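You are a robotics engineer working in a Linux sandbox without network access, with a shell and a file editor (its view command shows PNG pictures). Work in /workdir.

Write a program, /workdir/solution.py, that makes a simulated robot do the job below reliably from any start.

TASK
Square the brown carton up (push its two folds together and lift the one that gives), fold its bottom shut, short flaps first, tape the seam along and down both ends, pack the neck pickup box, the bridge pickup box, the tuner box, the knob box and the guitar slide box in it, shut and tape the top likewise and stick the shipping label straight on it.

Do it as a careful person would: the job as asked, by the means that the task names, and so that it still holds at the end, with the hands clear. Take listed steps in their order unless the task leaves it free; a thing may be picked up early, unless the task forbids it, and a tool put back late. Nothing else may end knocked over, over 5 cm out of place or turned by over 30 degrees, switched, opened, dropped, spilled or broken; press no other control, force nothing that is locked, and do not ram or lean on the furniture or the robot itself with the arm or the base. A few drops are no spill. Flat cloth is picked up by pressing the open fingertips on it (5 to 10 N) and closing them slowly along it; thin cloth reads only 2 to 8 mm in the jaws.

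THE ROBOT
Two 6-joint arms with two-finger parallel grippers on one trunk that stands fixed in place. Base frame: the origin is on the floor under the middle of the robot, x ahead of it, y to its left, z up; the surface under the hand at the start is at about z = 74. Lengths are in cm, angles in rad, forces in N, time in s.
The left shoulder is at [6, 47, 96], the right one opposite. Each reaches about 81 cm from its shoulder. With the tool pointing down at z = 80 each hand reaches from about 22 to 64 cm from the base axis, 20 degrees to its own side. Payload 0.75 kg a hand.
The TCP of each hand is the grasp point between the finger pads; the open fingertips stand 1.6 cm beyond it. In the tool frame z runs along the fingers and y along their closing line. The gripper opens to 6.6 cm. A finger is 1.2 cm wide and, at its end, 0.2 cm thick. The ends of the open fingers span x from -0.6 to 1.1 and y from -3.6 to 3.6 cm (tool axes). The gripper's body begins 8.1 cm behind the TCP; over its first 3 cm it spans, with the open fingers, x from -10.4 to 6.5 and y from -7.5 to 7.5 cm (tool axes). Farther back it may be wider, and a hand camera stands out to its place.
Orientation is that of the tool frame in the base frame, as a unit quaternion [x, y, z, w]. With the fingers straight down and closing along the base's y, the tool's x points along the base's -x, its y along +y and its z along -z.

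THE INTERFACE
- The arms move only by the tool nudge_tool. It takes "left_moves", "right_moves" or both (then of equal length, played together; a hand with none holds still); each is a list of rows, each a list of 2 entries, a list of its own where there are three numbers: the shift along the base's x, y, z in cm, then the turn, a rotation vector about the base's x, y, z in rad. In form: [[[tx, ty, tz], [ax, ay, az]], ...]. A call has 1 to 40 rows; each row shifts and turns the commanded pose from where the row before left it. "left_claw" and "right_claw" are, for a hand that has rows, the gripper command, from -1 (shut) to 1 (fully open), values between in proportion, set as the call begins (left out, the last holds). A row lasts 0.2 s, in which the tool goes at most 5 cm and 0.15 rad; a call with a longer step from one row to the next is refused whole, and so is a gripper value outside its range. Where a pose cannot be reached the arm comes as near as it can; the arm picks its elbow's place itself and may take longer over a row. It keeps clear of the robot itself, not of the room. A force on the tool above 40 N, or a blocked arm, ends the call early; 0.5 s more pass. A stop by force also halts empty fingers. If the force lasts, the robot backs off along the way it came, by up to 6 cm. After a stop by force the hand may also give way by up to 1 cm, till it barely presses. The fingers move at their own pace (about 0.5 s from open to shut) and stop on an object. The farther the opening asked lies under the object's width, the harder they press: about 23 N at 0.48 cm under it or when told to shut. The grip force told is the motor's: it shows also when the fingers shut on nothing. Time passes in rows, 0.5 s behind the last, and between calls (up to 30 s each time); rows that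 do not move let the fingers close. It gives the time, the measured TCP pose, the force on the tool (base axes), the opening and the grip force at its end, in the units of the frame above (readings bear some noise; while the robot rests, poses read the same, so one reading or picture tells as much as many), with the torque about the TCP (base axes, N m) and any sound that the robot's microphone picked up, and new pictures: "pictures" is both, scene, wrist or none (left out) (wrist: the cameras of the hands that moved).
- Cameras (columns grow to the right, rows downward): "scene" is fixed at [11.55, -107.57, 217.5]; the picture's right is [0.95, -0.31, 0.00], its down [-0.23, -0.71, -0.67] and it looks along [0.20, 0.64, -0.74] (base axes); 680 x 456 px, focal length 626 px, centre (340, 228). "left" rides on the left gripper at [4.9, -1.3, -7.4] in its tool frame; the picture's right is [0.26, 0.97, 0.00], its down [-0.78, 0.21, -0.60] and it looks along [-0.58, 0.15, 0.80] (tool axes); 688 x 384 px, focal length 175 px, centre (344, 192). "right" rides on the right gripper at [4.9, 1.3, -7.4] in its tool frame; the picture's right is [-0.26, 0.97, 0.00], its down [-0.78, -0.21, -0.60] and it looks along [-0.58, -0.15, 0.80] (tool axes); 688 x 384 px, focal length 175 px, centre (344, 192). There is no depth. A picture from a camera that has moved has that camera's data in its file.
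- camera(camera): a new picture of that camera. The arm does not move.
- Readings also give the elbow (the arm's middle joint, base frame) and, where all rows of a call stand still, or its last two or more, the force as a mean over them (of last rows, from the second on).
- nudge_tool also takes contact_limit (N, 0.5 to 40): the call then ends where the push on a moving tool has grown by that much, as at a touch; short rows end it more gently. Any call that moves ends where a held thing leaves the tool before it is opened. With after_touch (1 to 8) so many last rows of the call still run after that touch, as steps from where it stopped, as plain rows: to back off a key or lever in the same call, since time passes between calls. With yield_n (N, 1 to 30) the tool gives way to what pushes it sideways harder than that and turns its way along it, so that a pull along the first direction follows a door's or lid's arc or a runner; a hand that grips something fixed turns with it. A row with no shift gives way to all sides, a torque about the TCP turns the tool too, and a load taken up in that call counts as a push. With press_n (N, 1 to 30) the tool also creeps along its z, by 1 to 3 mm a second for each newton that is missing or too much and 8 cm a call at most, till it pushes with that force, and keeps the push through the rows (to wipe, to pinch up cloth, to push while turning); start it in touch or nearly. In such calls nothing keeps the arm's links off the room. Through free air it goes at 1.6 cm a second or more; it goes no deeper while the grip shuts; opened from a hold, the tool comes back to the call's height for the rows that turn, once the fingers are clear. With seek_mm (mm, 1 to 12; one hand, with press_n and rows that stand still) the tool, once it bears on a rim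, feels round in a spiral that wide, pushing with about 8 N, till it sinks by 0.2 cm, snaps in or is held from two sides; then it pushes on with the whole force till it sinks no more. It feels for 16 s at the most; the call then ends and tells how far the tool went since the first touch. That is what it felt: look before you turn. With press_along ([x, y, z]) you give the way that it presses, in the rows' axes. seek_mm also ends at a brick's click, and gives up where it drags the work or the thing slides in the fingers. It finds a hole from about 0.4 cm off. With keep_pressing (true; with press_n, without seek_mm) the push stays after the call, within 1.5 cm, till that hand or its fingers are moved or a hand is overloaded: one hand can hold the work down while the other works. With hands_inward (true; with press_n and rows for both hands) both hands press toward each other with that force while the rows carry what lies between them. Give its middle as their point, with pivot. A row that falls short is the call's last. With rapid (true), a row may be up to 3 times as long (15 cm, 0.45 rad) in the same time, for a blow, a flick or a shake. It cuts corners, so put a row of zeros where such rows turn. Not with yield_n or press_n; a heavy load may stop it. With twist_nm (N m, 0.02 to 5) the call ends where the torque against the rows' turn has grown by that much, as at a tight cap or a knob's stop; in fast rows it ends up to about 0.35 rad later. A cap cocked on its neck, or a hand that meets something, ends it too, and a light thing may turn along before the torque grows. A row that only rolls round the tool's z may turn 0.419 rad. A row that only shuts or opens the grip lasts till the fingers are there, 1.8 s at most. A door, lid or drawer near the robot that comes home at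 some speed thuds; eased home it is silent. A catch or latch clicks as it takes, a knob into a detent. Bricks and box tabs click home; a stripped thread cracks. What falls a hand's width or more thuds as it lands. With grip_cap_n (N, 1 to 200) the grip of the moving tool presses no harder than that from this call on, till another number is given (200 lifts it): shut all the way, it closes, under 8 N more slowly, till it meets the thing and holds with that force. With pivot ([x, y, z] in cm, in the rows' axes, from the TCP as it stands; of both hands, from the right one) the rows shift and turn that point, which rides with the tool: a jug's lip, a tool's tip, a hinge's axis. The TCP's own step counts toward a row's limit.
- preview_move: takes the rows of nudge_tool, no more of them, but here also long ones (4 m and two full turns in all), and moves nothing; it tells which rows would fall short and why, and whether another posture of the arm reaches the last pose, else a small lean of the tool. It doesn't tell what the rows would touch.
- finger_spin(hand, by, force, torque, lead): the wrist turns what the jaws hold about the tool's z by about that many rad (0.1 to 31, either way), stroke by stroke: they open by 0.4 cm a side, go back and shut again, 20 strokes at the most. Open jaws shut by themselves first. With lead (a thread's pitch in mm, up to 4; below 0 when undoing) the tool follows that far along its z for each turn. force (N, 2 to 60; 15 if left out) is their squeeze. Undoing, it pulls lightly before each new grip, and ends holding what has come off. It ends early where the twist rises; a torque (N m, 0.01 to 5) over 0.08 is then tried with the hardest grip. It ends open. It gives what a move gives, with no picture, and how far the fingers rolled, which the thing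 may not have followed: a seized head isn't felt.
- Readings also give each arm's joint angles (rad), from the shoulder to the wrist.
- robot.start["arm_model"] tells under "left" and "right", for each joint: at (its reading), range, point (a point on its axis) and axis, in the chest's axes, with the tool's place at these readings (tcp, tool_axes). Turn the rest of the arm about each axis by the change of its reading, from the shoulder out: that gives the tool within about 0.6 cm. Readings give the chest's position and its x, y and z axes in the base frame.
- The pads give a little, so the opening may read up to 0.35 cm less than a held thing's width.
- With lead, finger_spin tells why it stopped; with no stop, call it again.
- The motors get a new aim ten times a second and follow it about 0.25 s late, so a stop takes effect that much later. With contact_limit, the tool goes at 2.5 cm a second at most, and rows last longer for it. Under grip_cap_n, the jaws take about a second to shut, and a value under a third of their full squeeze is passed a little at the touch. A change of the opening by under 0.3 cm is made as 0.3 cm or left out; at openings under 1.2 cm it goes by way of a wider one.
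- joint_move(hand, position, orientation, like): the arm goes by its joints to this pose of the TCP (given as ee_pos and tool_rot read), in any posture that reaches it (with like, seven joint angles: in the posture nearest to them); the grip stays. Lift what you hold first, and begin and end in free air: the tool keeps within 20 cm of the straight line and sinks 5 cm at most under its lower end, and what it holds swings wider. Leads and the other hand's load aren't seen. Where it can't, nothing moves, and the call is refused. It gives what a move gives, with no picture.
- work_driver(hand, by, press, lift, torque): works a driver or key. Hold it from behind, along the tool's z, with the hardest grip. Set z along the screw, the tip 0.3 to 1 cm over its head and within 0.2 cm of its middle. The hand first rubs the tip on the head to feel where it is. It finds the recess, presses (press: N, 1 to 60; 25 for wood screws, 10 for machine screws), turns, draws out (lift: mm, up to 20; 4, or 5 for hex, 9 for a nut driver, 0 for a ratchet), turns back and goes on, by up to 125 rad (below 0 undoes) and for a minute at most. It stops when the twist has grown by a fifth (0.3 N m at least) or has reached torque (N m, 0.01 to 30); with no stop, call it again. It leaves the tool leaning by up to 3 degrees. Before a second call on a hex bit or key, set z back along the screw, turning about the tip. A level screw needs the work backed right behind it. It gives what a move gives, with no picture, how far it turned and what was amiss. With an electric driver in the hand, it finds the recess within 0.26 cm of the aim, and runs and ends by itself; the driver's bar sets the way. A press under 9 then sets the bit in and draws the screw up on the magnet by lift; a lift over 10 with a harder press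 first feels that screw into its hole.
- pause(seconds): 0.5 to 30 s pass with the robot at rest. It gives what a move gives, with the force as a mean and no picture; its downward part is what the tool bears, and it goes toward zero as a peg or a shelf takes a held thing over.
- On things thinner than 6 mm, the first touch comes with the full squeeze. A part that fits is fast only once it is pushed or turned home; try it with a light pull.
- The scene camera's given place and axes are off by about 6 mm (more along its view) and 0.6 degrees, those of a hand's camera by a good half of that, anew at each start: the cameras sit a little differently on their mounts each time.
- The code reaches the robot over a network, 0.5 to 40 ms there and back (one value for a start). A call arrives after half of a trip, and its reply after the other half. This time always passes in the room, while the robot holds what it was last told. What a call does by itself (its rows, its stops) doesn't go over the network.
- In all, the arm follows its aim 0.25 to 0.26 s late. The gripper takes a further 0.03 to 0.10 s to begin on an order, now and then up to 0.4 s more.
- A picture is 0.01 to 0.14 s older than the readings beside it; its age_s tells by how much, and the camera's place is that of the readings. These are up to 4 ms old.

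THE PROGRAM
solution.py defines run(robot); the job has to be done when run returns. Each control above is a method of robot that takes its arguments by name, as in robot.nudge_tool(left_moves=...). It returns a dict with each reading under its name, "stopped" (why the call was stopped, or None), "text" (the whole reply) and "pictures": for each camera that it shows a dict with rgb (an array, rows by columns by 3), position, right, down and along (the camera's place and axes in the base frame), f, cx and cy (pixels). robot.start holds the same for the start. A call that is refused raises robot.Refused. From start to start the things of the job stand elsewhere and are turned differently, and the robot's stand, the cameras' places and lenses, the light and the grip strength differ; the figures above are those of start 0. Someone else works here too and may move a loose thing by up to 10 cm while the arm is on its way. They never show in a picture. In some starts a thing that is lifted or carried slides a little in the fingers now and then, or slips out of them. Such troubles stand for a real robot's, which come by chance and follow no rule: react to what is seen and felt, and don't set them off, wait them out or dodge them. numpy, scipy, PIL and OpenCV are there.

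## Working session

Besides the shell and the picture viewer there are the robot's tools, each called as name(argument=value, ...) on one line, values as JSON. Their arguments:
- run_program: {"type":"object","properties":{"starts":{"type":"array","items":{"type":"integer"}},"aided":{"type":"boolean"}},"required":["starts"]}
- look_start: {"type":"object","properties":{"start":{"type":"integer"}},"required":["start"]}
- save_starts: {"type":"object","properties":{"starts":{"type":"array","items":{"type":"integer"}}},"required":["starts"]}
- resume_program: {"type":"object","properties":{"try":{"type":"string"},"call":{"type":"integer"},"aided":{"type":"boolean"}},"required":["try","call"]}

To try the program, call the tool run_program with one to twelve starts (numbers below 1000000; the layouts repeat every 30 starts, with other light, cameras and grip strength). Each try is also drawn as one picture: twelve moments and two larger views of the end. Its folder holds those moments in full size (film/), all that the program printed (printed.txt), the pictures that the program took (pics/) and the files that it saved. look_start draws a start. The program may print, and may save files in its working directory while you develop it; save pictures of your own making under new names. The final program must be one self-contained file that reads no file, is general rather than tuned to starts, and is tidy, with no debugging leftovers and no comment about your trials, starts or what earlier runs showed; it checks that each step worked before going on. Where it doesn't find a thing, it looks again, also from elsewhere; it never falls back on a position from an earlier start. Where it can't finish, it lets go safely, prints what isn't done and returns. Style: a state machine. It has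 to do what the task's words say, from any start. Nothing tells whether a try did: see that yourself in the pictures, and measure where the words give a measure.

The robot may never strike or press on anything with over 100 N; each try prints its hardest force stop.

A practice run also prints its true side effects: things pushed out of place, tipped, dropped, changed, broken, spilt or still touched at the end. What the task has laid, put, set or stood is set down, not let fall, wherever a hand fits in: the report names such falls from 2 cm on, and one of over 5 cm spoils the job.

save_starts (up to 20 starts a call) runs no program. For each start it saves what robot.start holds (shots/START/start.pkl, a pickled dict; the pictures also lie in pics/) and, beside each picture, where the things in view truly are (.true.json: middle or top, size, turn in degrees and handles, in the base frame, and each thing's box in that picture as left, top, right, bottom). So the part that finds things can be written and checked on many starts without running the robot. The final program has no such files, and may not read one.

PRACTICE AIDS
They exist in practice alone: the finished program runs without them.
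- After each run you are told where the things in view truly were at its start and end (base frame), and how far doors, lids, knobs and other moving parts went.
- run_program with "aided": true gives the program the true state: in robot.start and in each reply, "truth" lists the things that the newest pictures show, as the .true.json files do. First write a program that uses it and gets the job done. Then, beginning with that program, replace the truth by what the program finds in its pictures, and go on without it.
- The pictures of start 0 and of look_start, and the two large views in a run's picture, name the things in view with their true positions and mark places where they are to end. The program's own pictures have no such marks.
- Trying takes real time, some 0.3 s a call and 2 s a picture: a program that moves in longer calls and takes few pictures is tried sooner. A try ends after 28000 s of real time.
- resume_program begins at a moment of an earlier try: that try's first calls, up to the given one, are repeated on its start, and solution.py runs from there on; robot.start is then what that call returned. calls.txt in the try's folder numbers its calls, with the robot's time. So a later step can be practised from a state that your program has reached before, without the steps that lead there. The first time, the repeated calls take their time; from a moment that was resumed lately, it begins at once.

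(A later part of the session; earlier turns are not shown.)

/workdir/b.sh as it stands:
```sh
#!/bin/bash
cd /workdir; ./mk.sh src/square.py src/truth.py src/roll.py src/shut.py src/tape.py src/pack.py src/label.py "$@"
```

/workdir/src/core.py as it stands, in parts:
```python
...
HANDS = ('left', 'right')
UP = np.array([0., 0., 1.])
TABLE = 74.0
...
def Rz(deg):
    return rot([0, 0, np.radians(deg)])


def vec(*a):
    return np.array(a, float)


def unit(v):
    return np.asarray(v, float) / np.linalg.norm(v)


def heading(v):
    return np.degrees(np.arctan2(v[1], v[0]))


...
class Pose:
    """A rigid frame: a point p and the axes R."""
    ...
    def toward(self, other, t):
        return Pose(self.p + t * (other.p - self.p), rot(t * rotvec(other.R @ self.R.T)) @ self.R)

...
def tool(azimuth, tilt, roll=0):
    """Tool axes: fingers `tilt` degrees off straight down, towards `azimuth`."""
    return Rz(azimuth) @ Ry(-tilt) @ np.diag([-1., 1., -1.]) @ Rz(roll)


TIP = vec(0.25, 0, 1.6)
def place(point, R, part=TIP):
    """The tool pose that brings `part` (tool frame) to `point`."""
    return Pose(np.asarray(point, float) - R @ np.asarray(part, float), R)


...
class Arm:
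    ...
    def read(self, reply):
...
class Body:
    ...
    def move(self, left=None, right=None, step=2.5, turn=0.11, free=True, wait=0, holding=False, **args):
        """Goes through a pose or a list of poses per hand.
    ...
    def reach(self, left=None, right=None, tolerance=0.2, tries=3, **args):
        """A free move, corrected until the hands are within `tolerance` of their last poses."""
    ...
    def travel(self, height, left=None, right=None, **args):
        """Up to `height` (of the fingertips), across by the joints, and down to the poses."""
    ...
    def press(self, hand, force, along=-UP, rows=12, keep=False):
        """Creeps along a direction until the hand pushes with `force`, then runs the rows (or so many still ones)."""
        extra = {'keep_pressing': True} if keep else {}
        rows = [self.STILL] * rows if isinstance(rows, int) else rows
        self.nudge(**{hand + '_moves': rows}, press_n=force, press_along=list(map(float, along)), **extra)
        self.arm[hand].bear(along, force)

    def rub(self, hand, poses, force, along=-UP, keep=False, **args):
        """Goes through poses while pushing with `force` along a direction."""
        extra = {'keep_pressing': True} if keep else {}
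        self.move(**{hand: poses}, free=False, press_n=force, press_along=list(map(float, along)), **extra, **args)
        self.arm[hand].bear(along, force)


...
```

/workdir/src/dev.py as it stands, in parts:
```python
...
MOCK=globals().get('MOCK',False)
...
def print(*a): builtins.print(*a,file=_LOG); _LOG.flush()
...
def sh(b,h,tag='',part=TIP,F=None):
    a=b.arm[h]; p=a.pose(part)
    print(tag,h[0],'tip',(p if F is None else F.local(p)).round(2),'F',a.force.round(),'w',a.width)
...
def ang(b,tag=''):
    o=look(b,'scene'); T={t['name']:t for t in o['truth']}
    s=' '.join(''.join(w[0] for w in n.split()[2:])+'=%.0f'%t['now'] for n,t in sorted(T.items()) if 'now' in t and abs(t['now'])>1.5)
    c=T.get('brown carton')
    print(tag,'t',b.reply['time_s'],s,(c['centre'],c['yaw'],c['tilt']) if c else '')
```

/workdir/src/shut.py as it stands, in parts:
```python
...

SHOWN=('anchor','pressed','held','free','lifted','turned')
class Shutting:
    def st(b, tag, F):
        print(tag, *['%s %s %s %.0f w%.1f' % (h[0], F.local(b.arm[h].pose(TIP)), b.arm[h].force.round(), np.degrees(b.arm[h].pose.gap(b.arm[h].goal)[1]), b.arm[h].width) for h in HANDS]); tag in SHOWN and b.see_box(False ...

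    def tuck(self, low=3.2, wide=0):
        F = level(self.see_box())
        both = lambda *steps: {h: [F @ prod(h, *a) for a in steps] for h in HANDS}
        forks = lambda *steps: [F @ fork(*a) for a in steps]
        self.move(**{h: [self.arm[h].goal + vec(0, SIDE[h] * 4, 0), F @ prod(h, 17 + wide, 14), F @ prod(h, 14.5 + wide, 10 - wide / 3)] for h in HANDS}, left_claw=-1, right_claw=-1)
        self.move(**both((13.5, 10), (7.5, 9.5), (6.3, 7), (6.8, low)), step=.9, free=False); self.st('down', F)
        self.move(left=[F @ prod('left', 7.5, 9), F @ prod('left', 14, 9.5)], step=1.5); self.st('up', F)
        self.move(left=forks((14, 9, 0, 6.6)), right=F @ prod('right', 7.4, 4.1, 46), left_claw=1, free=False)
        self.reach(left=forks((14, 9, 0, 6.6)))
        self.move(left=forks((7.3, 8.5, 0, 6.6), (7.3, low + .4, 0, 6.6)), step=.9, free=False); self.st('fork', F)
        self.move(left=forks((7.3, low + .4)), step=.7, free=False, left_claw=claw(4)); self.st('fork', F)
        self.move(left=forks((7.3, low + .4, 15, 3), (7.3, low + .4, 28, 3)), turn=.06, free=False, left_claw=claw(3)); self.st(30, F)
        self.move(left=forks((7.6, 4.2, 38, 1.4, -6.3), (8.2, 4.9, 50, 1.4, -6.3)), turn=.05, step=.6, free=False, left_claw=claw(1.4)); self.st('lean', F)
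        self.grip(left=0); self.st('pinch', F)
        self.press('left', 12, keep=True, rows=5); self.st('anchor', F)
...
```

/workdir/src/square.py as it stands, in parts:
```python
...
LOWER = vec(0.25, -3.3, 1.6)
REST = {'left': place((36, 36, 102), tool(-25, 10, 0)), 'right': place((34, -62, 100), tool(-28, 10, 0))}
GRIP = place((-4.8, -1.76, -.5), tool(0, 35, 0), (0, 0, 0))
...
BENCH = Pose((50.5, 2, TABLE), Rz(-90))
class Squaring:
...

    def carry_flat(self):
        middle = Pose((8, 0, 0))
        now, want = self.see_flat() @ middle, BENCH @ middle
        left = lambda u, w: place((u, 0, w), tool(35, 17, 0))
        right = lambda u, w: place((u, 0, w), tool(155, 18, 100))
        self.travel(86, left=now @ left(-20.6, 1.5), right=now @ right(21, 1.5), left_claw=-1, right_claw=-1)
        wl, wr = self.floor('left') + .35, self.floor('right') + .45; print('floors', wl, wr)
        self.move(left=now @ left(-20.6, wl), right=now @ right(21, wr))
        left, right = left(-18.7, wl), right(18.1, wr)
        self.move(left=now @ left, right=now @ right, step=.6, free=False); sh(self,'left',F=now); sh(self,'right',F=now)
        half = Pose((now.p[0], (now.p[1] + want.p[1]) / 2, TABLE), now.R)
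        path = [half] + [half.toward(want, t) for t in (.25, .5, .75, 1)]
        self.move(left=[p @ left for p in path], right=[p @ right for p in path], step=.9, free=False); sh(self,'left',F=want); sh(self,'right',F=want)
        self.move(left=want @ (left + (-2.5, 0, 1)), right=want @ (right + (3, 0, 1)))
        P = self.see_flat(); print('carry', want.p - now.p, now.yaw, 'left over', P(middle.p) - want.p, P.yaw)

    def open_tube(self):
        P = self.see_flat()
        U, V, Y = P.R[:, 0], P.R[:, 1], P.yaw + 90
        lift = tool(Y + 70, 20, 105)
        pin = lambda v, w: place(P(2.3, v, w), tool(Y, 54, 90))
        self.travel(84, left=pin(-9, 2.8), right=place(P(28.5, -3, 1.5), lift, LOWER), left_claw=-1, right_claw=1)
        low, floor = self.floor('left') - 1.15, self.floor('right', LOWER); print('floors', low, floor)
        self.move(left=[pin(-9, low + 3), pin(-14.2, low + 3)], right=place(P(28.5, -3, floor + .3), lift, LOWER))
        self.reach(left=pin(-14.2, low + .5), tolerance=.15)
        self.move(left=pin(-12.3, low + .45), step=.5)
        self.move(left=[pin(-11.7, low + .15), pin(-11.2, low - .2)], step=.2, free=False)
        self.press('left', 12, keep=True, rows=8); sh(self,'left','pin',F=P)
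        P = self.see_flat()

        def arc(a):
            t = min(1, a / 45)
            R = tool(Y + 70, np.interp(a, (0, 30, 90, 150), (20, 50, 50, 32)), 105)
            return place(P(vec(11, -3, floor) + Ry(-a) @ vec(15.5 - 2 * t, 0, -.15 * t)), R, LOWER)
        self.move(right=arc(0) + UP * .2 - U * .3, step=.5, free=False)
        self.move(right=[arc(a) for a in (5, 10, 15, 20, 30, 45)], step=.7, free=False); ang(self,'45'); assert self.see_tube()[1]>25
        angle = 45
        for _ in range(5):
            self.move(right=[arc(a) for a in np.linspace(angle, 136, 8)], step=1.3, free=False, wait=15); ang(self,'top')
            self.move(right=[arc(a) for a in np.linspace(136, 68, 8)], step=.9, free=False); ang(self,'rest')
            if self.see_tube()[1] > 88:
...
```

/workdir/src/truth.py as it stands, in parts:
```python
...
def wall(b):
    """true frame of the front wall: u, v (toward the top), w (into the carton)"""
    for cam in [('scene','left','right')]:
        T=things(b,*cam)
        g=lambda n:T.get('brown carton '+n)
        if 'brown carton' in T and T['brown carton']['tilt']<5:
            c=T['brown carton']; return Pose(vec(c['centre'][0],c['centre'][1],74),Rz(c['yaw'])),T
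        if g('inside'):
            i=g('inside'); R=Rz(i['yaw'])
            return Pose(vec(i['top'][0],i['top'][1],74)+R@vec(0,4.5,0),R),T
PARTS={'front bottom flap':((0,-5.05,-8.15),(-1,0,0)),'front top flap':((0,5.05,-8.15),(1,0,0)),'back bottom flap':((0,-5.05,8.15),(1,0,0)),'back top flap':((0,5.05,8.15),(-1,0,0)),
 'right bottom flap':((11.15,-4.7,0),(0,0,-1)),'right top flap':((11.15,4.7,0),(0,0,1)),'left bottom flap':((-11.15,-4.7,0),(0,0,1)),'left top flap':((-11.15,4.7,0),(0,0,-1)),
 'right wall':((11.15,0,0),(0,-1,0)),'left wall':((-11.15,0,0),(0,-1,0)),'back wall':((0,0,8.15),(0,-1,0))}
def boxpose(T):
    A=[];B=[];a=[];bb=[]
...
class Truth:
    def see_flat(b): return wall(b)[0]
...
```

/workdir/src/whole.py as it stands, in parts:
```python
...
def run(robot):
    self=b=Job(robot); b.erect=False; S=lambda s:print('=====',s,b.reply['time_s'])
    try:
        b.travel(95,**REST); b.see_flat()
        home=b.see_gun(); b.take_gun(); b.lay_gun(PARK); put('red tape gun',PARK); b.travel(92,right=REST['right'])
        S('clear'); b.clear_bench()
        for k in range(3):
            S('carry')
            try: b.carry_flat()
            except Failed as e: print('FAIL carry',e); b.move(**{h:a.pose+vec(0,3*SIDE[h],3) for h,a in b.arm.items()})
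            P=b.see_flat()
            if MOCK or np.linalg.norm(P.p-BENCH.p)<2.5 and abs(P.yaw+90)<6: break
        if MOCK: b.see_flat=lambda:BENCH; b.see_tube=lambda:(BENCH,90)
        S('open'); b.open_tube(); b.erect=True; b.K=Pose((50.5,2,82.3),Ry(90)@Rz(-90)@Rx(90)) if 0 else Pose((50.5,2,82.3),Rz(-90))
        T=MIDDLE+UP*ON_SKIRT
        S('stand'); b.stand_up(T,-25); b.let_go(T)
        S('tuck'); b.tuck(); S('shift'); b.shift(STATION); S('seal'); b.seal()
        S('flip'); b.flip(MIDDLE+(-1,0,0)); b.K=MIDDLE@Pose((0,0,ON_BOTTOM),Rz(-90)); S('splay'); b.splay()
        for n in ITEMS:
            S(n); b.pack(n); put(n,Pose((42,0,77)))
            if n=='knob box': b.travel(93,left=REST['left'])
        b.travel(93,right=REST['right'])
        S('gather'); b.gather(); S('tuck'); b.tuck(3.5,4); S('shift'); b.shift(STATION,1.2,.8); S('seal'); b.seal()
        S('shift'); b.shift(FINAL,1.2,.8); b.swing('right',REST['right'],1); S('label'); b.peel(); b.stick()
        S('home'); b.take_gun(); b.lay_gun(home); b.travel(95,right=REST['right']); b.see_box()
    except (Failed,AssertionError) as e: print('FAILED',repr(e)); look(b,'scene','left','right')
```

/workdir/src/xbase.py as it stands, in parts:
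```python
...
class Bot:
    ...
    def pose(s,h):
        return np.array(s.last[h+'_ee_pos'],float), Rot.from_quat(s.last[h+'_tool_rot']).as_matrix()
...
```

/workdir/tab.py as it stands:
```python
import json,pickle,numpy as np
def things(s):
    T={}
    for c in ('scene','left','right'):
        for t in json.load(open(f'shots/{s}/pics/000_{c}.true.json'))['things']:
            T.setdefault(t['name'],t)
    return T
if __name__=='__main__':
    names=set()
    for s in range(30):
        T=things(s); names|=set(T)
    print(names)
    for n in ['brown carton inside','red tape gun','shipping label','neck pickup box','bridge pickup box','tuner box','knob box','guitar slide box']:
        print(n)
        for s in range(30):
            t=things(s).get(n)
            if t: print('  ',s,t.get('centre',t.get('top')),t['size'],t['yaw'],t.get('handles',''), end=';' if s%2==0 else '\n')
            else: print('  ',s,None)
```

```bash
cd /workdir; python3 - <<'EOF'
s=open('src/square.py').read()
a=s.index("    def carry_flat(self):"); 
new='''    def carry_flat(self):
        middle = Pose((8, 0, 0))
        now, want = self.see_flat() @ middle, BENCH @ middle
        left = lambda u, w: place((u, 0, w), tool(20, 24, -105), OUTER['left'])
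        right = lambda u, w: place((u, 0, w), tool(155, 20, 100), OUTER['right'])
        self.travel(86, left=now @ left(-20.6, 1.5), right=now @ right(21, 1.5), left_claw=1, right_claw=1)
        wl, wr = (self.floor(h, OUTER[h]) for h in HANDS); print('floors', wl, wr)
        self.rub('left', now @ left(-19.2, wl), 5, step=.4, keep=True)
        self.move(right=now @ right(21, wr + .35))
        self.move(right=now @ right(18, wr + .35), step=.5, free=False)
        self.move(left=now @ left(-18.5, wl + .2), step=.4, free=False); sh(self,'left',F=now,part=OUTER['left']); sh(self,'right',F=now,part=LOWER)
        half = Pose((now.p[0], (now.p[1] + want.p[1]) / 2, TABLE), now.R)
        path = [now, half] + [half.toward(want, t) for t in (.25, .5, .75, 1)]
        self.move(left=[p @ left(-18.4, wl + 1.7) for p in path], right=[p @ right(18.2, wr + 1.8) for p in path], step=.9, free=False); sh(self,'left',F=want,part=OUTER['left']); sh(self,'right',F=want,part=LOWER)
        self.move(left=want @ left(-18.7, wl + .7), right=want @ right(18.6, wr + .7), step=.5, free=False)
        self.move(left=[want @ left(-21, wl + 1), want @ left(-21, 4)], right=[want @ right(21, wr + 1), want @ right(21, 4)], step=1)
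        P = self.see_flat(); print('carry', want.p - now.p, now.yaw, 'left over', P(middle.p) - want.p, P.yaw)

    def pin_flat(self):
        P = self.see_flat()
        V, Y = P.R[:, 1], P.yaw + 90
        pin = lambda v, w: place(P(3.3, v, w), tool(Y, 48, 90))
        self.travel(84, left=pin(-14.3, 1.6), right=place(P(5, 1, 2.8), tool(48, 32)), left_claw=-1, right_claw=-1)
        self.press('right', 10, keep=True); sh(self,'right','anchor',F=P)
        floor = self.floor('left'); print('floor', floor)
        for height in (.52, .35, .7, .52):
            self.reach(left=pin(-14, floor + height), tolerance=.12); sh(self,'left','ready',F=P)
            self.move(left=pin(-12, floor + height), step=.3, free=False); sh(self,'left','in',F=P)
            self.press('left', 6, unit(V - UP)); sh(self,'left','slid',F=P)
            self.press('left', 12, keep=True, rows=8); sh(self,'left','pin',F=P)
            rest = self.left.pose(TIP)[2] - TABLE - floor; ang(self, 'rest %.2f' % rest)
            if MOCK or .1 < rest < .48:
                break
            self.move(left=[self.left.goal + UP * .3, pin(-14.3, floor + 1)], step=.5)
        self.move(right=self.right.goal + UP * 4)

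    def open_tube(self):
        P = self.see_flat()
        U, V, Y = P.R[:, 0], P.R[:, 1], P.yaw + 90
        lift = tool(Y + 70, 20, 105)
        self.travel(80, right=place(P(28.8, -3, 1.5), lift, LOWER), right_claw=1)
        floor = self.floor('right', LOWER)
        self.move(right=place(P(28.8, -3, floor + .3), lift, LOWER))
'''
b=s.index("\n        def arc(a):")
s=s[:a]+new+s[b:]
s=s.replace("REST = {","OUTER = {'left': vec(.25, 3.3, 1.6), 'right': LOWER}\nREST = {")
open('src/square.py','w').write(s)
s=open('src/truth.py').read()
s=s.replace("""            return Pose(vec(i['top'][0],i['top'][1],74)+R@vec(0,4.5,0),R),T
""","""            return Pose(vec(i['top'][0],i['top'][1],74)+R@vec(0,4.5,0),R),T
        for n,v,k in (('front bottom flap',5.05,-1),('front top flap',-5.05,1)):
            if g(n):
                R=Rz(heading(k*vec(*g(n)['axis']))); return Pose(vec(*g(n)['pivot'][:2],74)+R@vec(0,v,0),R),T
""")
open('src/truth.py','w').write(s)
s=open('src/shut.py').read()
s=s.replace("""        self.move(**both((13.5, 10), (7.5, 9.5), (6.3, 7), (6.8, low)), step=.9, free=False); self.st('down', F)
""","""        for a in ((12, 10.5), (10.5, 10.5), (9, 10.2), (7.5, 9.5), (6.3, 7), (6.8, low)):
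            self.move(**both(a), step=.9, free=False); self.st('prod', F)
""").replace("SHOWN=('anchor',","SHOWN=('prod','anchor',")
open('src/shut.py','w').write(s)
s=open('src/whole.py').read()
s=s.replace("S('open'); b.open_tube()","S('open'); b.pin_flat(); b.open_tube()")
open('src/whole.py','w').write(s)
s=s.replace("S('tuck'); b.tuck(); S('shift')","S('tuck'); b.tuck(); return; S('shift')")
open('src/t4.py','w').write(s)
EOF
./b.sh src/t4.py; for s in 3 8 6 29 12 16; do python3 mock.py $s; done
```

```text
mock: arms both ['pin_flat:438', 'travel:286'] 2.8
mock: arms both ['open_tube:468', 'move:250'] 3.0
mock: arms both ['open_tube:469', 'move:250'] 3.0
mock ok 84 calls 185 s
mock: arms both ['pin_flat:438', 'travel:286'] 2.8
mock: arms both ['open_tube:468', 'move:250'] 3.0
mock: arms both ['open_tube:469', 'move:250'] 3.0
mock ok 84 calls 188 s
mock: arms both ['pin_flat:438', 'travel:286'] 2.7
mock: arms both ['pin_flat:450', 'move:250'] 2.9
mock: arms both ['open_tube:456', 'travel:286'] 2.9
mock ok 98 calls 215 s
mock: arms both ['pin_flat:438', 'travel:286'] 2.8
mock: arms both ['open_tube:468', 'move:250'] 3.0
mock: arms both ['open_tube:469', 'move:250'] 3.0
mock ok 84 calls 185 s
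mock: arms both ['pin_flat:438', 'travel:286'] 2.8
mock: arms both ['open_tube:468', 'move:250'] 3.0
mock: arms both ['open_tube:469', 'move:250'] 3.0
mock ok 98 calls 208 s
mock: arms both ['pin_flat:438', 'travel:286'] 2.8
mock: arms both ['open_tube:468', 'move:250'] 3.0
mock: arms both ['open_tube:469', 'move:250'] 3.0
mock ok 98 calls 209 s
```

```bash
cd /workdir; sed -i 's/place(P(3.3, v, w), tool(Y, 48, 90))/place(P(2.5, v, w), tool(Y, 48, 90))/; s/place(P(5, 1, 2.8), tool(48, 32))/place(P(6, 3, 2.8), tool(48, 32))/' src/square.py; ./b.sh src/t4.py; for s in 3 8; do python3 mock.py $s; done
```

```text
mock: arms both ['open_tube:468', 'move:250'] 3.0
mock: arms both ['open_tube:469', 'move:250'] 3.0
mock ok 84 calls 185 s
mock: arms both ['open_tube:468', 'move:250'] 3.0
mock: arms both ['open_tube:469', 'move:250'] 3.0
mock ok 84 calls 188 s
```

run_program(starts=[3,6,8,12,16,29], aided=true)

```text
start 3: the program ran to its end; ended at 207 s after 163 calls; force stops 0; side effects: none; picture: runs/108_start3/film.png
truly, at the start (base frame, cm): brown carton middle [43.2, 10.2, 74.2], turned -77.0 degrees; neck pickup box middle [36.5, 30.8, 75.8], turned 98.0 degrees; brown carton inside top [38.8, 9.2, 82.3], turned -77.0 degrees; bridge pickup box middle [51.2, 33.0, 75.8], turned -96.0 degrees; tuner box middle [40.3, 42.0, 75.7], turned 13.0 degrees; knob box middle [44.1, 52.0, 75.3], turned 49.0 degrees; guitar slide box middle [44.0, -39.5, 75.5], turned 65.0 degrees; shipping label middle [61.5, 40.8, 81.5], turned -79.0 degrees; brown carton back bottom flap middle [37.9, -7.4, 75.1], turned to 0.0 degrees (shut 90.0, open 0.0); brown carton front bottom flap middle [34.3, 8.1, 74.2], turned to 0.0 degrees (shut 90.0,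 open 0.0); brown carton left bottom flap middle [34.0, 11.2, 74.8], turned to 0.0 degrees (shut 90.0, open 0.0); brown carton back wall middle [46.8, -5.4, 75.1], turned to 178.0 degrees (shut 90.0, open 0.0); brown carton left wall middle [42.5, 13.1, 74.8], turned to 2.0 degrees (shut 90.0, open 0.0); brown carton left top flap middle [51.0, 15.1, 74.8], turned to 0.0 degrees (shut 90.0, open 0.0); brown carton back top flap middle [55.7, -3.4, 75.1], turned to 0.0 degrees (shut 90.0, open 0.0); brown carton front top flap middle [52.1, 12.2, 74.2], turned to 0.0 degrees (shut 90.0, open 0.0)
truly, at the end (base frame, cm): brown carton middle [35.5, 4.4, 87.1], turned -104.0 degrees; neck pickup box middle [36.5, 30.8, 75.8], turned 98.0 degrees; brown carton inside top [43.4, 2.4, 91.6], turned -104.0 degrees; bridge pickup box middle [51.2, 33.0, 75.8], turned -96.0 degrees; tuner box middle [40.3, 42.0, 75.7], turned 13.0 degrees; knob box middle [44.1, 52.0, 75.3], turned 49.0 degrees; guitar slide box middle [44.0, -39.5, 75.5], turned 65.0 degrees; shipping label middle [61.5, 40.8, 81.5], turned -79.0 degrees; brown carton right bottom flap middle [41.8, -4.8, 91.9], turned to 88.8 degrees (shut 90.0, open 0.0); brown carton right wall middle [40.7, -8.7, 87.1], turned to 87.6 degrees (shut 90.0, open 0.0); brown carton left bottom flap middle [44.9, 9.1, 91.9], turned to 88.7 degrees (shut 90.0, open 0.0); brown carton back bottom flap middle [48.1, 0.6, 94.7], turned to 53.0 degrees (shut 90.0, open 0.0); brown carton left wall middle [46.1, 13.0, 87.1], turned to 87.6 degrees (shut 90.0, open 0.0); brown carton front bottom flap middle [38.4, 3.7, 94.9], turned to 48.0 degrees (shut 90.0, open 0.0); brown carton back wall middle [51.2, -0.1, 87.1], turned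 to 92.4 degrees (shut 90.0, open 0.0); brown carton right top flap middle [40.7, -8.7, 78.4], turned to -0.0 degrees (shut 90.0, open 0.0)
truly, parts that move: brown carton back bottom flap turns from 90 (shut) to 0 (open) degrees: 0 at the start, 0 to 90.3 on the way, 53 at the end; brown carton front bottom flap turns from 90 (shut) to 0 (open) degrees: 0 at the start, -0.1 to 90.3 on the way, 48 at the end; brown carton left bottom flap turns from 90 (shut) to 0 (open) degrees: 0 at the start, -24.3 to 116.9 on the way, 88.7 at the end; brown carton back wall turns from 90 (shut) to 0 (open) degrees: 178 at the start, 45 to 178 on the way, 92.4 at the end; brown carton left wall turns from 90 (shut) to 0 (open) degrees: 2 at the start, 2 to 91.8 on the way, 87.6 at the end; brown carton left top flap turns from 90 (shut) to 0 (open) degrees: 0 at the start, 0 to 0 on the way, 0 at the end; brown carton back top flap turns from 90 (shut) to 0 (open) degrees: 0 at the start, 0 to 0 on the way, 0 at the end; brown carton front top flap turns from 90 (shut) to 0 (open) degrees: 0 at the start, -5.8 to 0.1 on the way, -5.8 at the end

start 6: the program ran to its end; ended at 93 s after 92 calls; force stops 2, the hardest at 40 N; side effects: none; picture: runs/108_start6/film.png
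truly, at the start (base frame, cm): neck pickup box middle [37.1, 64.0, 75.8], turned -155.0 degrees; bridge pickup box middle [42.1, 54.1, 75.8], turned -170.0 degrees; tuner box middle [29.5, 49.9, 75.7], turned 92.0 degrees; knob box middle [47.5, 62.1, 75.3], turned 158.0 degrees; guitar slide box middle [41.9, -28.6, 75.5], turned 86.0 degrees; shipping label middle [54.3, 48.0, 81.5], turned -90.0 degrees; brown carton back bottom flap middle [36.0, 13.8, 75.1], turned to 0.0 degrees (shut 90.0, open 0.0); brown carton back wall middle [44.5, 10.7, 75.1], turned to 178.0 degrees (shut 90.0, open 0.0); brown carton left bottom flap middle [42.8, 31.6, 74.8], turned to 0.0 degrees (shut 90.0, open 0.0); label feeder middle [56.9, 48.0, 77.7], turned -90.0 degrees; brown carton front bottom flap middle [41.4, 28.9, 74.2], turned to 0.0 degrees (shut 90.0, open 0.0); brown carton back top flap middle [53.1, 7.6, 75.1], turned to 0.0 degrees (shut 90.0, open 0.0); brown carton left wall middle [51.0, 28.6, 74.8], turned to 2.0 degrees (shut 90.0, open 0.0); red tape gun middle [46.2, -14.3, 76.9], turned 5.0 degrees; brown carton left top flap middle [59.2, 25.6, 74.8], turned to 0.0 degrees (shut 90.0, open 0.0); brown carton front top flap middle [58.6, 22.6, 74.2], turned to 0.0 degrees (shut 90.0, open 0.0)
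truly, at the end (base frame, cm): brown carton middle [50.3, 27.1, 74.2], turned -110.0 degrees; neck pickup box middle [37.1, 64.0, 75.8], turned -155.0 degrees; brown carton inside top [46.1, 28.6, 82.3], turned -110.0 degrees; bridge pickup box middle [42.1, 54.1, 75.8], turned -170.0 degrees; tuner box middle [29.5, 49.9, 75.7], turned 92.0 degrees; knob box middle [47.5, 62.1, 75.3], turned 158.0 degrees; guitar slide box middle [42.0, -38.8, 75.5], turned 13.0 degrees; shipping label middle [54.3, 48.0, 81.5], turned -90.0 degrees; label feeder middle [56.9, 48.0, 77.7], turned -90.0 degrees; brown carton right wall middle [43.9, 9.2, 74.5], turned to 2.0 degrees (shut 90.0, open 0.0); brown carton left wall middle [51.3, 30.0, 74.8], turned to 2.0 degrees (shut 90.0, open 0.0); brown carton right top flap middle [52.1, 6.3, 74.5], turned to 0.0 degrees (shut 90.0, open 0.0); brown carton left top flap middle [59.5, 27.0, 74.8], turned to 0.0 degrees (shut 90.0, open 0.0); brown carton back wall middle [44.9, 12.1, 75.1], turned to 178.0 degrees (shut 90.0, open 0.0); brown carton back top flap middle [53.5, 9.0, 75.1], turned to 0.0 degrees (shut 90.0, open 0.0); brown carton left bottom flap middle [43.0, 32.9, 74.8], turned to 0.0 degrees (shut 90.0, open 0.0)
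truly, parts that move: brown carton back bottom flap turns from 90 (shut) to 0 (open) degrees: 0 at the start, 0 to 0 on the way, 0 at the end; brown carton back wall turns from 90 (shut) to 0 (open) degrees: 178 at the start, 178 to 178 on the way, 178 at the end; brown carton left bottom flap turns from 90 (shut) to 0 (open) degrees: 0 at the start, 0 to 0 on the way, 0 at the end; brown carton front bottom flap turns from 90 (shut) to 0 (open) degrees: 0 at the start, 0 to 0 on the way, 0 at the end; brown carton back top flap turns from 90 (shut) to 0 (open) degrees: 0 at the start, 0 to 0 on the way, 0 at the end; brown carton left wall turns from 90 (shut) to 0 (open) degrees: 2 at the start, 2 to 2 on the way, 2 at the end; brown carton left top flap turns from 90 (shut) to 0 (open) degrees: 0 at the start, 0 to 0 on the way, 0 at the end; brown carton front top flap turns from 90 (shut) to 0 (open) degrees: 0 at the start, 0 to 0 on the way, 0 at the end

start 8: the program ran to its end; ended at 132 s after 107 calls; force stops 0; side effects: ship carton back bottom is still touched; ship carton right bottom is still touched; picture: runs/108_start8/film.png
truly, at the start (base frame, cm): brown carton middle [33.1, 14.1, 74.2], turned -93.0 degrees; neck pickup box middle [30.2, 41.0, 75.8], turned -123.0 degrees; brown carton inside top [28.6, 14.3, 82.3], turned -93.0 degrees; bridge pickup box middle [41.4, 40.6, 75.8], turned -59.0 degrees; tuner box middle [31.4, 54.5, 75.7], turned 59.0 degrees; knob box middle [42.5, 60.3, 75.3], turned 175.0 degrees; guitar slide box middle [43.1, -33.6, 75.5], turned -19.0 degrees; shipping label middle [51.9, 43.7, 81.5], turned -75.0 degrees; brown carton back wall middle [32.2, -1.9, 75.1], turned to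 178.0 degrees (shut 90.0, open 0.0); brown carton back bottom flap middle [23.1, -1.4, 75.1], turned to 0.0 degrees (shut 90.0, open 0.0); brown carton back top flap middle [41.3, -2.4, 75.1], turned to 0.0 degrees (shut 90.0, open 0.0); brown carton front bottom flap middle [23.9, 14.5, 74.2], turned to 0.0 degrees (shut 90.0, open 0.0); brown carton left wall middle [33.2, 17.1, 74.8], turned to 2.0 degrees (shut 90.0, open 0.0); brown carton left bottom flap middle [24.5, 17.5, 74.8], turned to 0.0 degrees (shut 90.0, open 0.0); brown carton front top flap middle [42.2, 13.6, 74.2], turned to 0.0 degrees (shut 90.0, open 0.0); brown carton left top flap middle [42.0, 16.6, 74.8], turned to 0.0 degrees (shut 90.0, open 0.0)
truly, at the end (base frame, cm): brown carton middle [48.3, 20.5, 84.3], turned -51.0 degrees; brown carton inside top [40.0, 23.3, 87.6], turned -51.0 degrees; bridge pickup box middle [41.4, 40.6, 75.8], turned -59.0 degrees; tuner box middle [31.4, 54.5, 75.7], turned 59.0 degrees; knob box middle [42.5, 60.3, 75.3], turned 175.0 degrees; guitar slide box middle [43.1, -33.6, 75.5], turned -19.0 degrees; shipping label middle [51.9, 43.7, 81.5], turned -75.0 degrees; brown carton right bottom flap middle [39.4, 17.3, 97.0], turned to -0.0 degrees (shut 90.0, open 0.0); brown carton front bottom flap middle [41.3, 14.6, 84.2], turned to 0.3 degrees (shut 90.0, open 0.0); brown carton right wall middle [46.1, 22.9, 97.1], turned to 95.8 degrees (shut 90.0, open 0.0); brown carton back bottom flap middle [31.2, 26.4, 89.3], turned to -0.6 degrees (shut 90.0, open 0.0); brown carton back wall middle [38.2, 32.3, 89.4], turned to 84.2 degrees (shut 90.0, open 0.0); brown carton right top flap middle [52.7, 28.6, 97.2], turned to -0.0 degrees (shut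 90.0, open 0.0); brown carton left bottom flap middle [33.8, 24.2, 76.6], turned to 0.5 degrees (shut 90.0, open 0.0); brown carton front top flap middle [55.2, 26.5, 84.5], turned to 0.9 degrees (shut 90.0, open 0.0); brown carton left wall middle [40.4, 29.9, 76.6], turned to 95.9 degrees (shut 90.0, open 0.0)
truly, parts that move: brown carton back wall turns from 90 (shut) to 0 (open) degrees: 178 at the start, 45 to 178 on the way, 84.2 at the end; brown carton back bottom flap turns from 90 (shut) to 0 (open) degrees: 0 at the start, -0.6 to 0 on the way, -0.6 at the end; brown carton back top flap turns from 90 (shut) to 0 (open) degrees: 0 at the start, 0 to 0 on the way, 0 at the end; brown carton front bottom flap turns from 90 (shut) to 0 (open) degrees: 0 at the start, -0.1 to 0.4 on the way, 0.3 at the end; brown carton left wall turns from 90 (shut) to 0 (open) degrees: 2 at the start, 2 to 135 on the way, 95.9 at the end; brown carton left bottom flap turns from 90 (shut) to 0 (open) degrees: 0 at the start, -1.1 to 0.6 on the way, 0.5 at the end; brown carton front top flap turns from 90 (shut) to 0 (open) degrees: 0 at the start, 0 to 0.9 on the way, 0.9 at the end; brown carton left top flap turns from 90 (shut) to 0 (open) degrees: 0 at the start, 0 to 0 on the way, 0 at the end

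start 12: the program ran to its end; ended at 112 s after 97 calls; force stops 0; side effects: ship carton front bottom is still touched; picture: runs/108_start12/film.png
truly, at the start (base frame, cm): neck pickup box middle [37.3, 36.0, 75.8], turned 102.0 degrees; brown carton inside top [48.0, 19.0, 82.3], turned -100.0 degrees; bridge pickup box middle [48.6, 43.7, 75.8], turned -38.0 degrees; tuner box middle [47.7, 57.3, 75.7], turned 120.0 degrees; knob box middle [58.5, 57.6, 75.3], turned 130.0 degrees; guitar slide box middle [57.4, -33.6, 75.5], turned -144.0 degrees; shipping label middle [63.1, 42.3, 81.5], turned -94.0 degrees; brown carton back bottom flap middle [40.7, 4.0, 75.1], turned to 0.0 degrees (shut 90.0, open 0.0); brown carton right bottom flap middle [40.6, 1.0, 74.5], turned to -0.0 degrees (shut 90.0, open 0.0); brown carton back wall middle [49.7, 2.5, 75.1], turned to 178.0 degrees (shut 90.0, open 0.0); brown carton right wall middle [49.2, -0.5, 74.5], turned to 2.0 degrees (shut 90.0, open 0.0); brown carton front bottom flap middle [43.4, 19.8, 74.2], turned to 0.0 degrees (shut 90.0, open 0.0); brown carton left bottom flap middle [44.3, 22.7, 74.8], turned to 0.0 degrees (shut 90.0, open 0.0); red tape gun middle [48.1, -16.8, 76.9], turned 1.0 degrees; brown carton left wall middle [52.9, 21.2, 74.8], turned to 2.0 degrees (shut 90.0, open 0.0); brown carton back top flap middle [58.7, 0.9, 75.1], turned to 0.0 degrees (shut 90.0, open 0.0)
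truly, at the end (base frame, cm): brown carton middle [52.4, 6.2, 74.3], turned -94.0 degrees; neck pickup box middle [37.3, 36.0, 75.8], turned 102.0 degrees; brown carton inside top [48.1, 6.5, 82.5], turned -94.0 degrees; bridge pickup box middle [48.6, 43.7, 75.8], turned -38.0 degrees; tuner box middle [47.7, 57.3, 75.7], turned 120.0 degrees; knob box middle [58.5, 57.6, 75.3], turned 130.0 degrees; guitar slide box middle [57.7, -37.0, 75.5], turned 179.0 degrees; shipping label middle [63.1, 42.3, 81.5], turned -94.0 degrees; brown carton back bottom flap middle [42.3, -9.1, 75.4], turned to 0.3 degrees (shut 90.0, open 0.0); brown carton right bottom flap middle [42.5, -12.1, 74.7], turned to -0.0 degrees (shut 90.0, open 0.0); brown carton front bottom flap middle [43.3, 6.8, 74.6], turned to 1.6 degrees (shut 90.0, open 0.0); brown carton left bottom flap middle [43.9, 9.8, 75.2], turned to -1.2 degrees (shut 90.0, open 0.0); brown carton back wall middle [51.4, -9.7, 75.2], turned to 178.0 degrees (shut 90.0, open 0.0); brown carton back top flap middle [60.5, -10.3, 75.1], turned to -0.6 degrees (shut 90.0, open 0.0); brown carton left wall middle [52.6, 9.2, 74.9], turned to 2.0 degrees (shut 90.0, open 0.0); brown carton front top flap middle [61.5, 5.6, 74.2], turned to 1.1 degrees (shut 90.0, open 0.0)
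truly, parts that move: brown carton back bottom flap turns from 90 (shut) to 0 (open) degrees: 0 at the start, 0 to 0.3 on the way, 0.3 at the end; brown carton right bottom flap turns from 90 (shut) to 0 (open) degrees: -0 at the start, -0 to -0 on the way, -0 at the end; brown carton back wall turns from 90 (shut) to 0 (open) degrees: 178 at the start, 178 to 178 on the way, 178 at the end; brown carton right wall turns from 90 (shut) to 0 (open) degrees: 2 at the start, 2 to 2 on the way, 2 at the end; brown carton front bottom flap turns from 90 (shut) to 0 (open) degrees: 0 at the start, -0.1 to 1.7 on the way, 1.6 at the end; brown carton left bottom flap turns from 90 (shut) to 0 (open) degrees: 0 at the start, -1.2 to 0.3 on the way, -1.2 at the end; brown carton left wall turns from 90 (shut) to 0 (open) degrees: 2 at the start, 2 to 2 on the way, 2 at the end; brown carton back top flap turns from 90 (shut) to 0 (open) degrees: 0 at the start, -0.6 to 0 on the way, -0.6 at the end

start 16: the program ran to its end; ended at 44 s after 47 calls; force stops 0; side effects: none; picture: runs/108_start16/film.png
truly, at the start (base frame, cm): brown carton middle [38.3, 13.3, 74.2], turned -68.0 degrees; neck pickup box middle [47.1, 32.4, 75.8], turned -16.0 degrees; brown carton inside top [34.2, 11.6, 82.3], turned -68.0 degrees; bridge pickup box middle [64.8, 9.1, 75.8], turned -76.0 degrees; tuner box middle [36.2, 52.9, 75.7], turned 89.0 degrees; knob box middle [63.1, 32.9, 75.3], turned -141.0 degrees; guitar slide box middle [51.8, -40.8, 75.5], turned 28.0 degrees; shipping label middle [48.8, 47.1, 81.5], turned -105.0 degrees; brown carton back bottom flap middle [35.8, -5.0, 75.1], turned to 0.0 degrees (shut 90.0, open 0.0); brown carton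 front bottom flap middle [29.9, 9.9, 74.2], turned to 0.0 degrees (shut 90.0, open 0.0); brown carton left bottom flap middle [29.1, 12.8, 74.8], turned to 0.0 degrees (shut 90.0, open 0.0); brown carton right bottom flap middle [37.3, -7.6, 74.5], turned to -0.0 degrees (shut 90.0, open 0.0); brown carton back wall middle [44.3, -1.6, 75.1], turned to 178.0 degrees (shut 90.0, open 0.0); brown carton left wall middle [37.2, 16.1, 74.8], turned to 2.0 degrees (shut 90.0, open 0.0); brown carton right wall middle [45.4, -4.4, 74.5], turned to 2.0 degrees (shut 90.0, open 0.0); brown carton back top flap middle [52.8, 1.8, 75.1], turned to 0.0 degrees (shut 90.0, open 0.0)
truly, at the end (base frame, cm): brown carton middle [38.3, 13.3, 74.2], turned -68.0 degrees; neck pickup box middle [47.1, 32.4, 75.8], turned -16.0 degrees; brown carton inside top [34.2, 11.6, 82.3], turned -68.0 degrees; bridge pickup box middle [36.6, 38.6, 75.8], turned -29.0 degrees; tuner box middle [36.2, 52.9, 75.7], turned 89.0 degrees; knob box middle [63.1, 32.9, 75.3], turned -141.0 degrees; guitar slide box middle [51.8, -40.8, 75.5], turned 28.0 degrees; shipping label middle [48.8, 47.1, 81.5], turned -105.0 degrees; label feeder middle [51.3, 46.4, 77.7], turned -105.0 degrees; brown carton left top flap middle [45.3, 19.3, 74.8], turned to 0.0 degrees (shut 90.0, open 0.0); brown carton left wall middle [37.2, 16.1, 74.8], turned to 2.0 degrees (shut 90.0, open 0.0); brown carton front top flap middle [46.8, 16.7, 74.2], turned to 0.0 degrees (shut 90.0, open 0.0); brown carton left bottom flap middle [29.1, 12.8, 74.8], turned to 0.0 degrees (shut 90.0, open 0.0); brown carton front bottom flap middle [29.9, 9.9, 74.2], turned to 0.0 degrees (shut 90.0, open 0.0); brown carton back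 top flap middle [52.8, 1.8, 75.1], turned to 0.0 degrees (shut 90.0, open 0.0); brown carton back wall middle [44.3, -1.6, 75.1], turned to 178.0 degrees (shut 90.0, open 0.0)
truly, parts that move: brown carton back bottom flap turns from 90 (shut) to 0 (open) degrees: 0 at the start, 0 to 0 on the way, 0 at the end; brown carton front bottom flap turns from 90 (shut) to 0 (open) degrees: 0 at the start, 0 to 0 on the way, 0 at the end; brown carton left bottom flap turns from 90 (shut) to 0 (open) degrees: 0 at the start, 0 to 0 on the way, 0 at the end; brown carton right bottom flap turns from 90 (shut) to 0 (open) degrees: -0 at the start, -0 to -0 on the way, -0 at the end; brown carton back wall turns from 90 (shut) to 0 (open) degrees: 178 at the start, 178 to 178 on the way, 178 at the end; brown carton left wall turns from 90 (shut) to 0 (open) degrees: 2 at the start, 2 to 2 on the way, 2 at the end; brown carton right wall turns from 90 (shut) to 0 (open) degrees: 2 at the start, 2 to 2 on the way, 2 at the end; brown carton back top flap turns from 90 (shut) to 0 (open) degrees: 0 at the start, 0 to 0 on the way, 0 at the end

start 29: the program ran to its end; ended at 166 s after 142 calls; force stops 0; side effects: ship carton back bottom is still touched; picture: runs/108_start29/film.png
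truly, at the start (base frame, cm): neck pickup box middle [36.8, 34.0, 75.8], turned -90.0 degrees; brown carton inside top [44.3, 14.0, 82.3], turned -90.0 degrees; bridge pickup box middle [67.3, 27.5, 75.8], turned 180.0 degrees; tuner box middle [38.9, 50.2, 75.7], turned -179.0 degrees; knob box middle [51.9, 53.0, 75.3], turned -15.0 degrees; guitar slide box middle [53.2, -39.3, 75.5], turned -28.0 degrees; shipping label middle [59.3, 38.0, 81.5], turned -90.0 degrees; brown carton back bottom flap middle [39.7, -2.0, 75.1], turned to 0.0 degrees (shut 90.0, open 0.0); brown carton right bottom flap middle [40.1, -5.0, 74.5], turned to -0.0 degrees (shut 90.0, open 0.0); brown carton front bottom flap middle [39.7, 14.0, 74.2], turned to 0.0 degrees (shut 90.0, open 0.0); brown carton left bottom flap middle [40.1, 17.0, 74.8], turned to 0.0 degrees (shut 90.0, open 0.0); brown carton back wall middle [48.8, -2.0, 75.1], turned to 178.0 degrees (shut 90.0, open 0.0); brown carton right wall middle [48.8, -5.0, 74.5], turned to 2.0 degrees (shut 90.0, open 0.0); brown carton left wall middle [48.8, 17.0, 74.8], turned to 2.0 degrees (shut 90.0, open 0.0); brown carton back top flap middle [57.9, -2.0, 75.1], turned to 0.0 degrees (shut 90.0, open 0.0); brown carton front top flap middle [57.9, 14.0, 74.2], turned to 0.0 degrees (shut 90.0, open 0.0)
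truly, at the end (base frame, cm): brown carton middle [35.0, -7.2, 87.1], turned -36.0 degrees; neck pickup box middle [36.8, 34.0, 75.8], turned -90.0 degrees; brown carton inside top [39.8, -0.6, 91.6], turned -36.0 degrees; bridge pickup box middle [67.3, 27.5, 75.8], turned 180.0 degrees; tuner box middle [38.9, 50.2, 75.7], turned -179.0 degrees; knob box middle [51.9, 53.0, 75.3], turned -15.0 degrees; guitar slide box middle [53.2, -39.3, 75.5], turned -28.0 degrees; shipping label middle [59.3, 38.0, 81.5], turned -90.0 degrees; brown carton left bottom flap middle [32.9, 3.7, 95.9], turned to 1.5 degrees (shut 90.0, open 0.0); brown carton left wall middle [32.9, 3.8, 87.1], turned to 68.1 degrees (shut 90.0, open 0.0); brown carton right bottom flap middle [50.8, -9.3, 95.9], turned to 2.2 degrees (shut 90.0, open 0.0); brown carton back bottom flap middle [51.1, 4.9, 92.4], turned to -86.6 degrees (shut 90.0, open 0.0); brown carton back wall middle [48.7, 1.6, 87.1], turned to 111.9 degrees (shut 90.0, open 0.0); brown carton front bottom flap middle [34.9, -7.3, 96.3], turned to -1.4 degrees (shut 90.0, open 0.0); brown carton left top flap middle [32.8, 3.8, 78.4], turned to -0.5 degrees (shut 90.0, open 0.0); brown carton right wall middle [50.8, -9.4, 87.1], turned to 68.1 degrees (shut 90.0, open 0.0)
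truly, parts that move: brown carton back bottom flap turns from 90 (shut) to 0 (open) degrees: 0 at the start, -86.6 to 0 on the way, -86.6 at the end; brown carton right bottom flap turns from 90 (shut) to 0 (open) degrees: -0 at the start, -30.8 to 16.1 on the way, 2.2 at the end; brown carton front bottom flap turns from 90 (shut) to 0 (open) degrees: 0 at the start, -4 to 0.4 on the way, -1.4 at the end; brown carton left bottom flap turns from 90 (shut) to 0 (open) degrees: 0 at the start, -21.4 to 11.6 on the way, 1.5 at the end; brown carton back wall turns from 90 (shut) to 0 (open) degrees: 178 at the start, 45 to 178 on the way, 111.9 at the end; brown carton right wall turns from 90 (shut) to 0 (open) degrees: 2 at the start, 2 to 135 on the way, 68.1 at the end; brown carton left wall turns from 90 (shut) to 0 (open) degrees: 2 at the start, 2 to 90.5 on the way, 68.1 at the end; brown carton back top flap turns from 90 (shut) to 0 (open) degrees: 0 at the start, 0 to 0 on the way, 0 at the end
```

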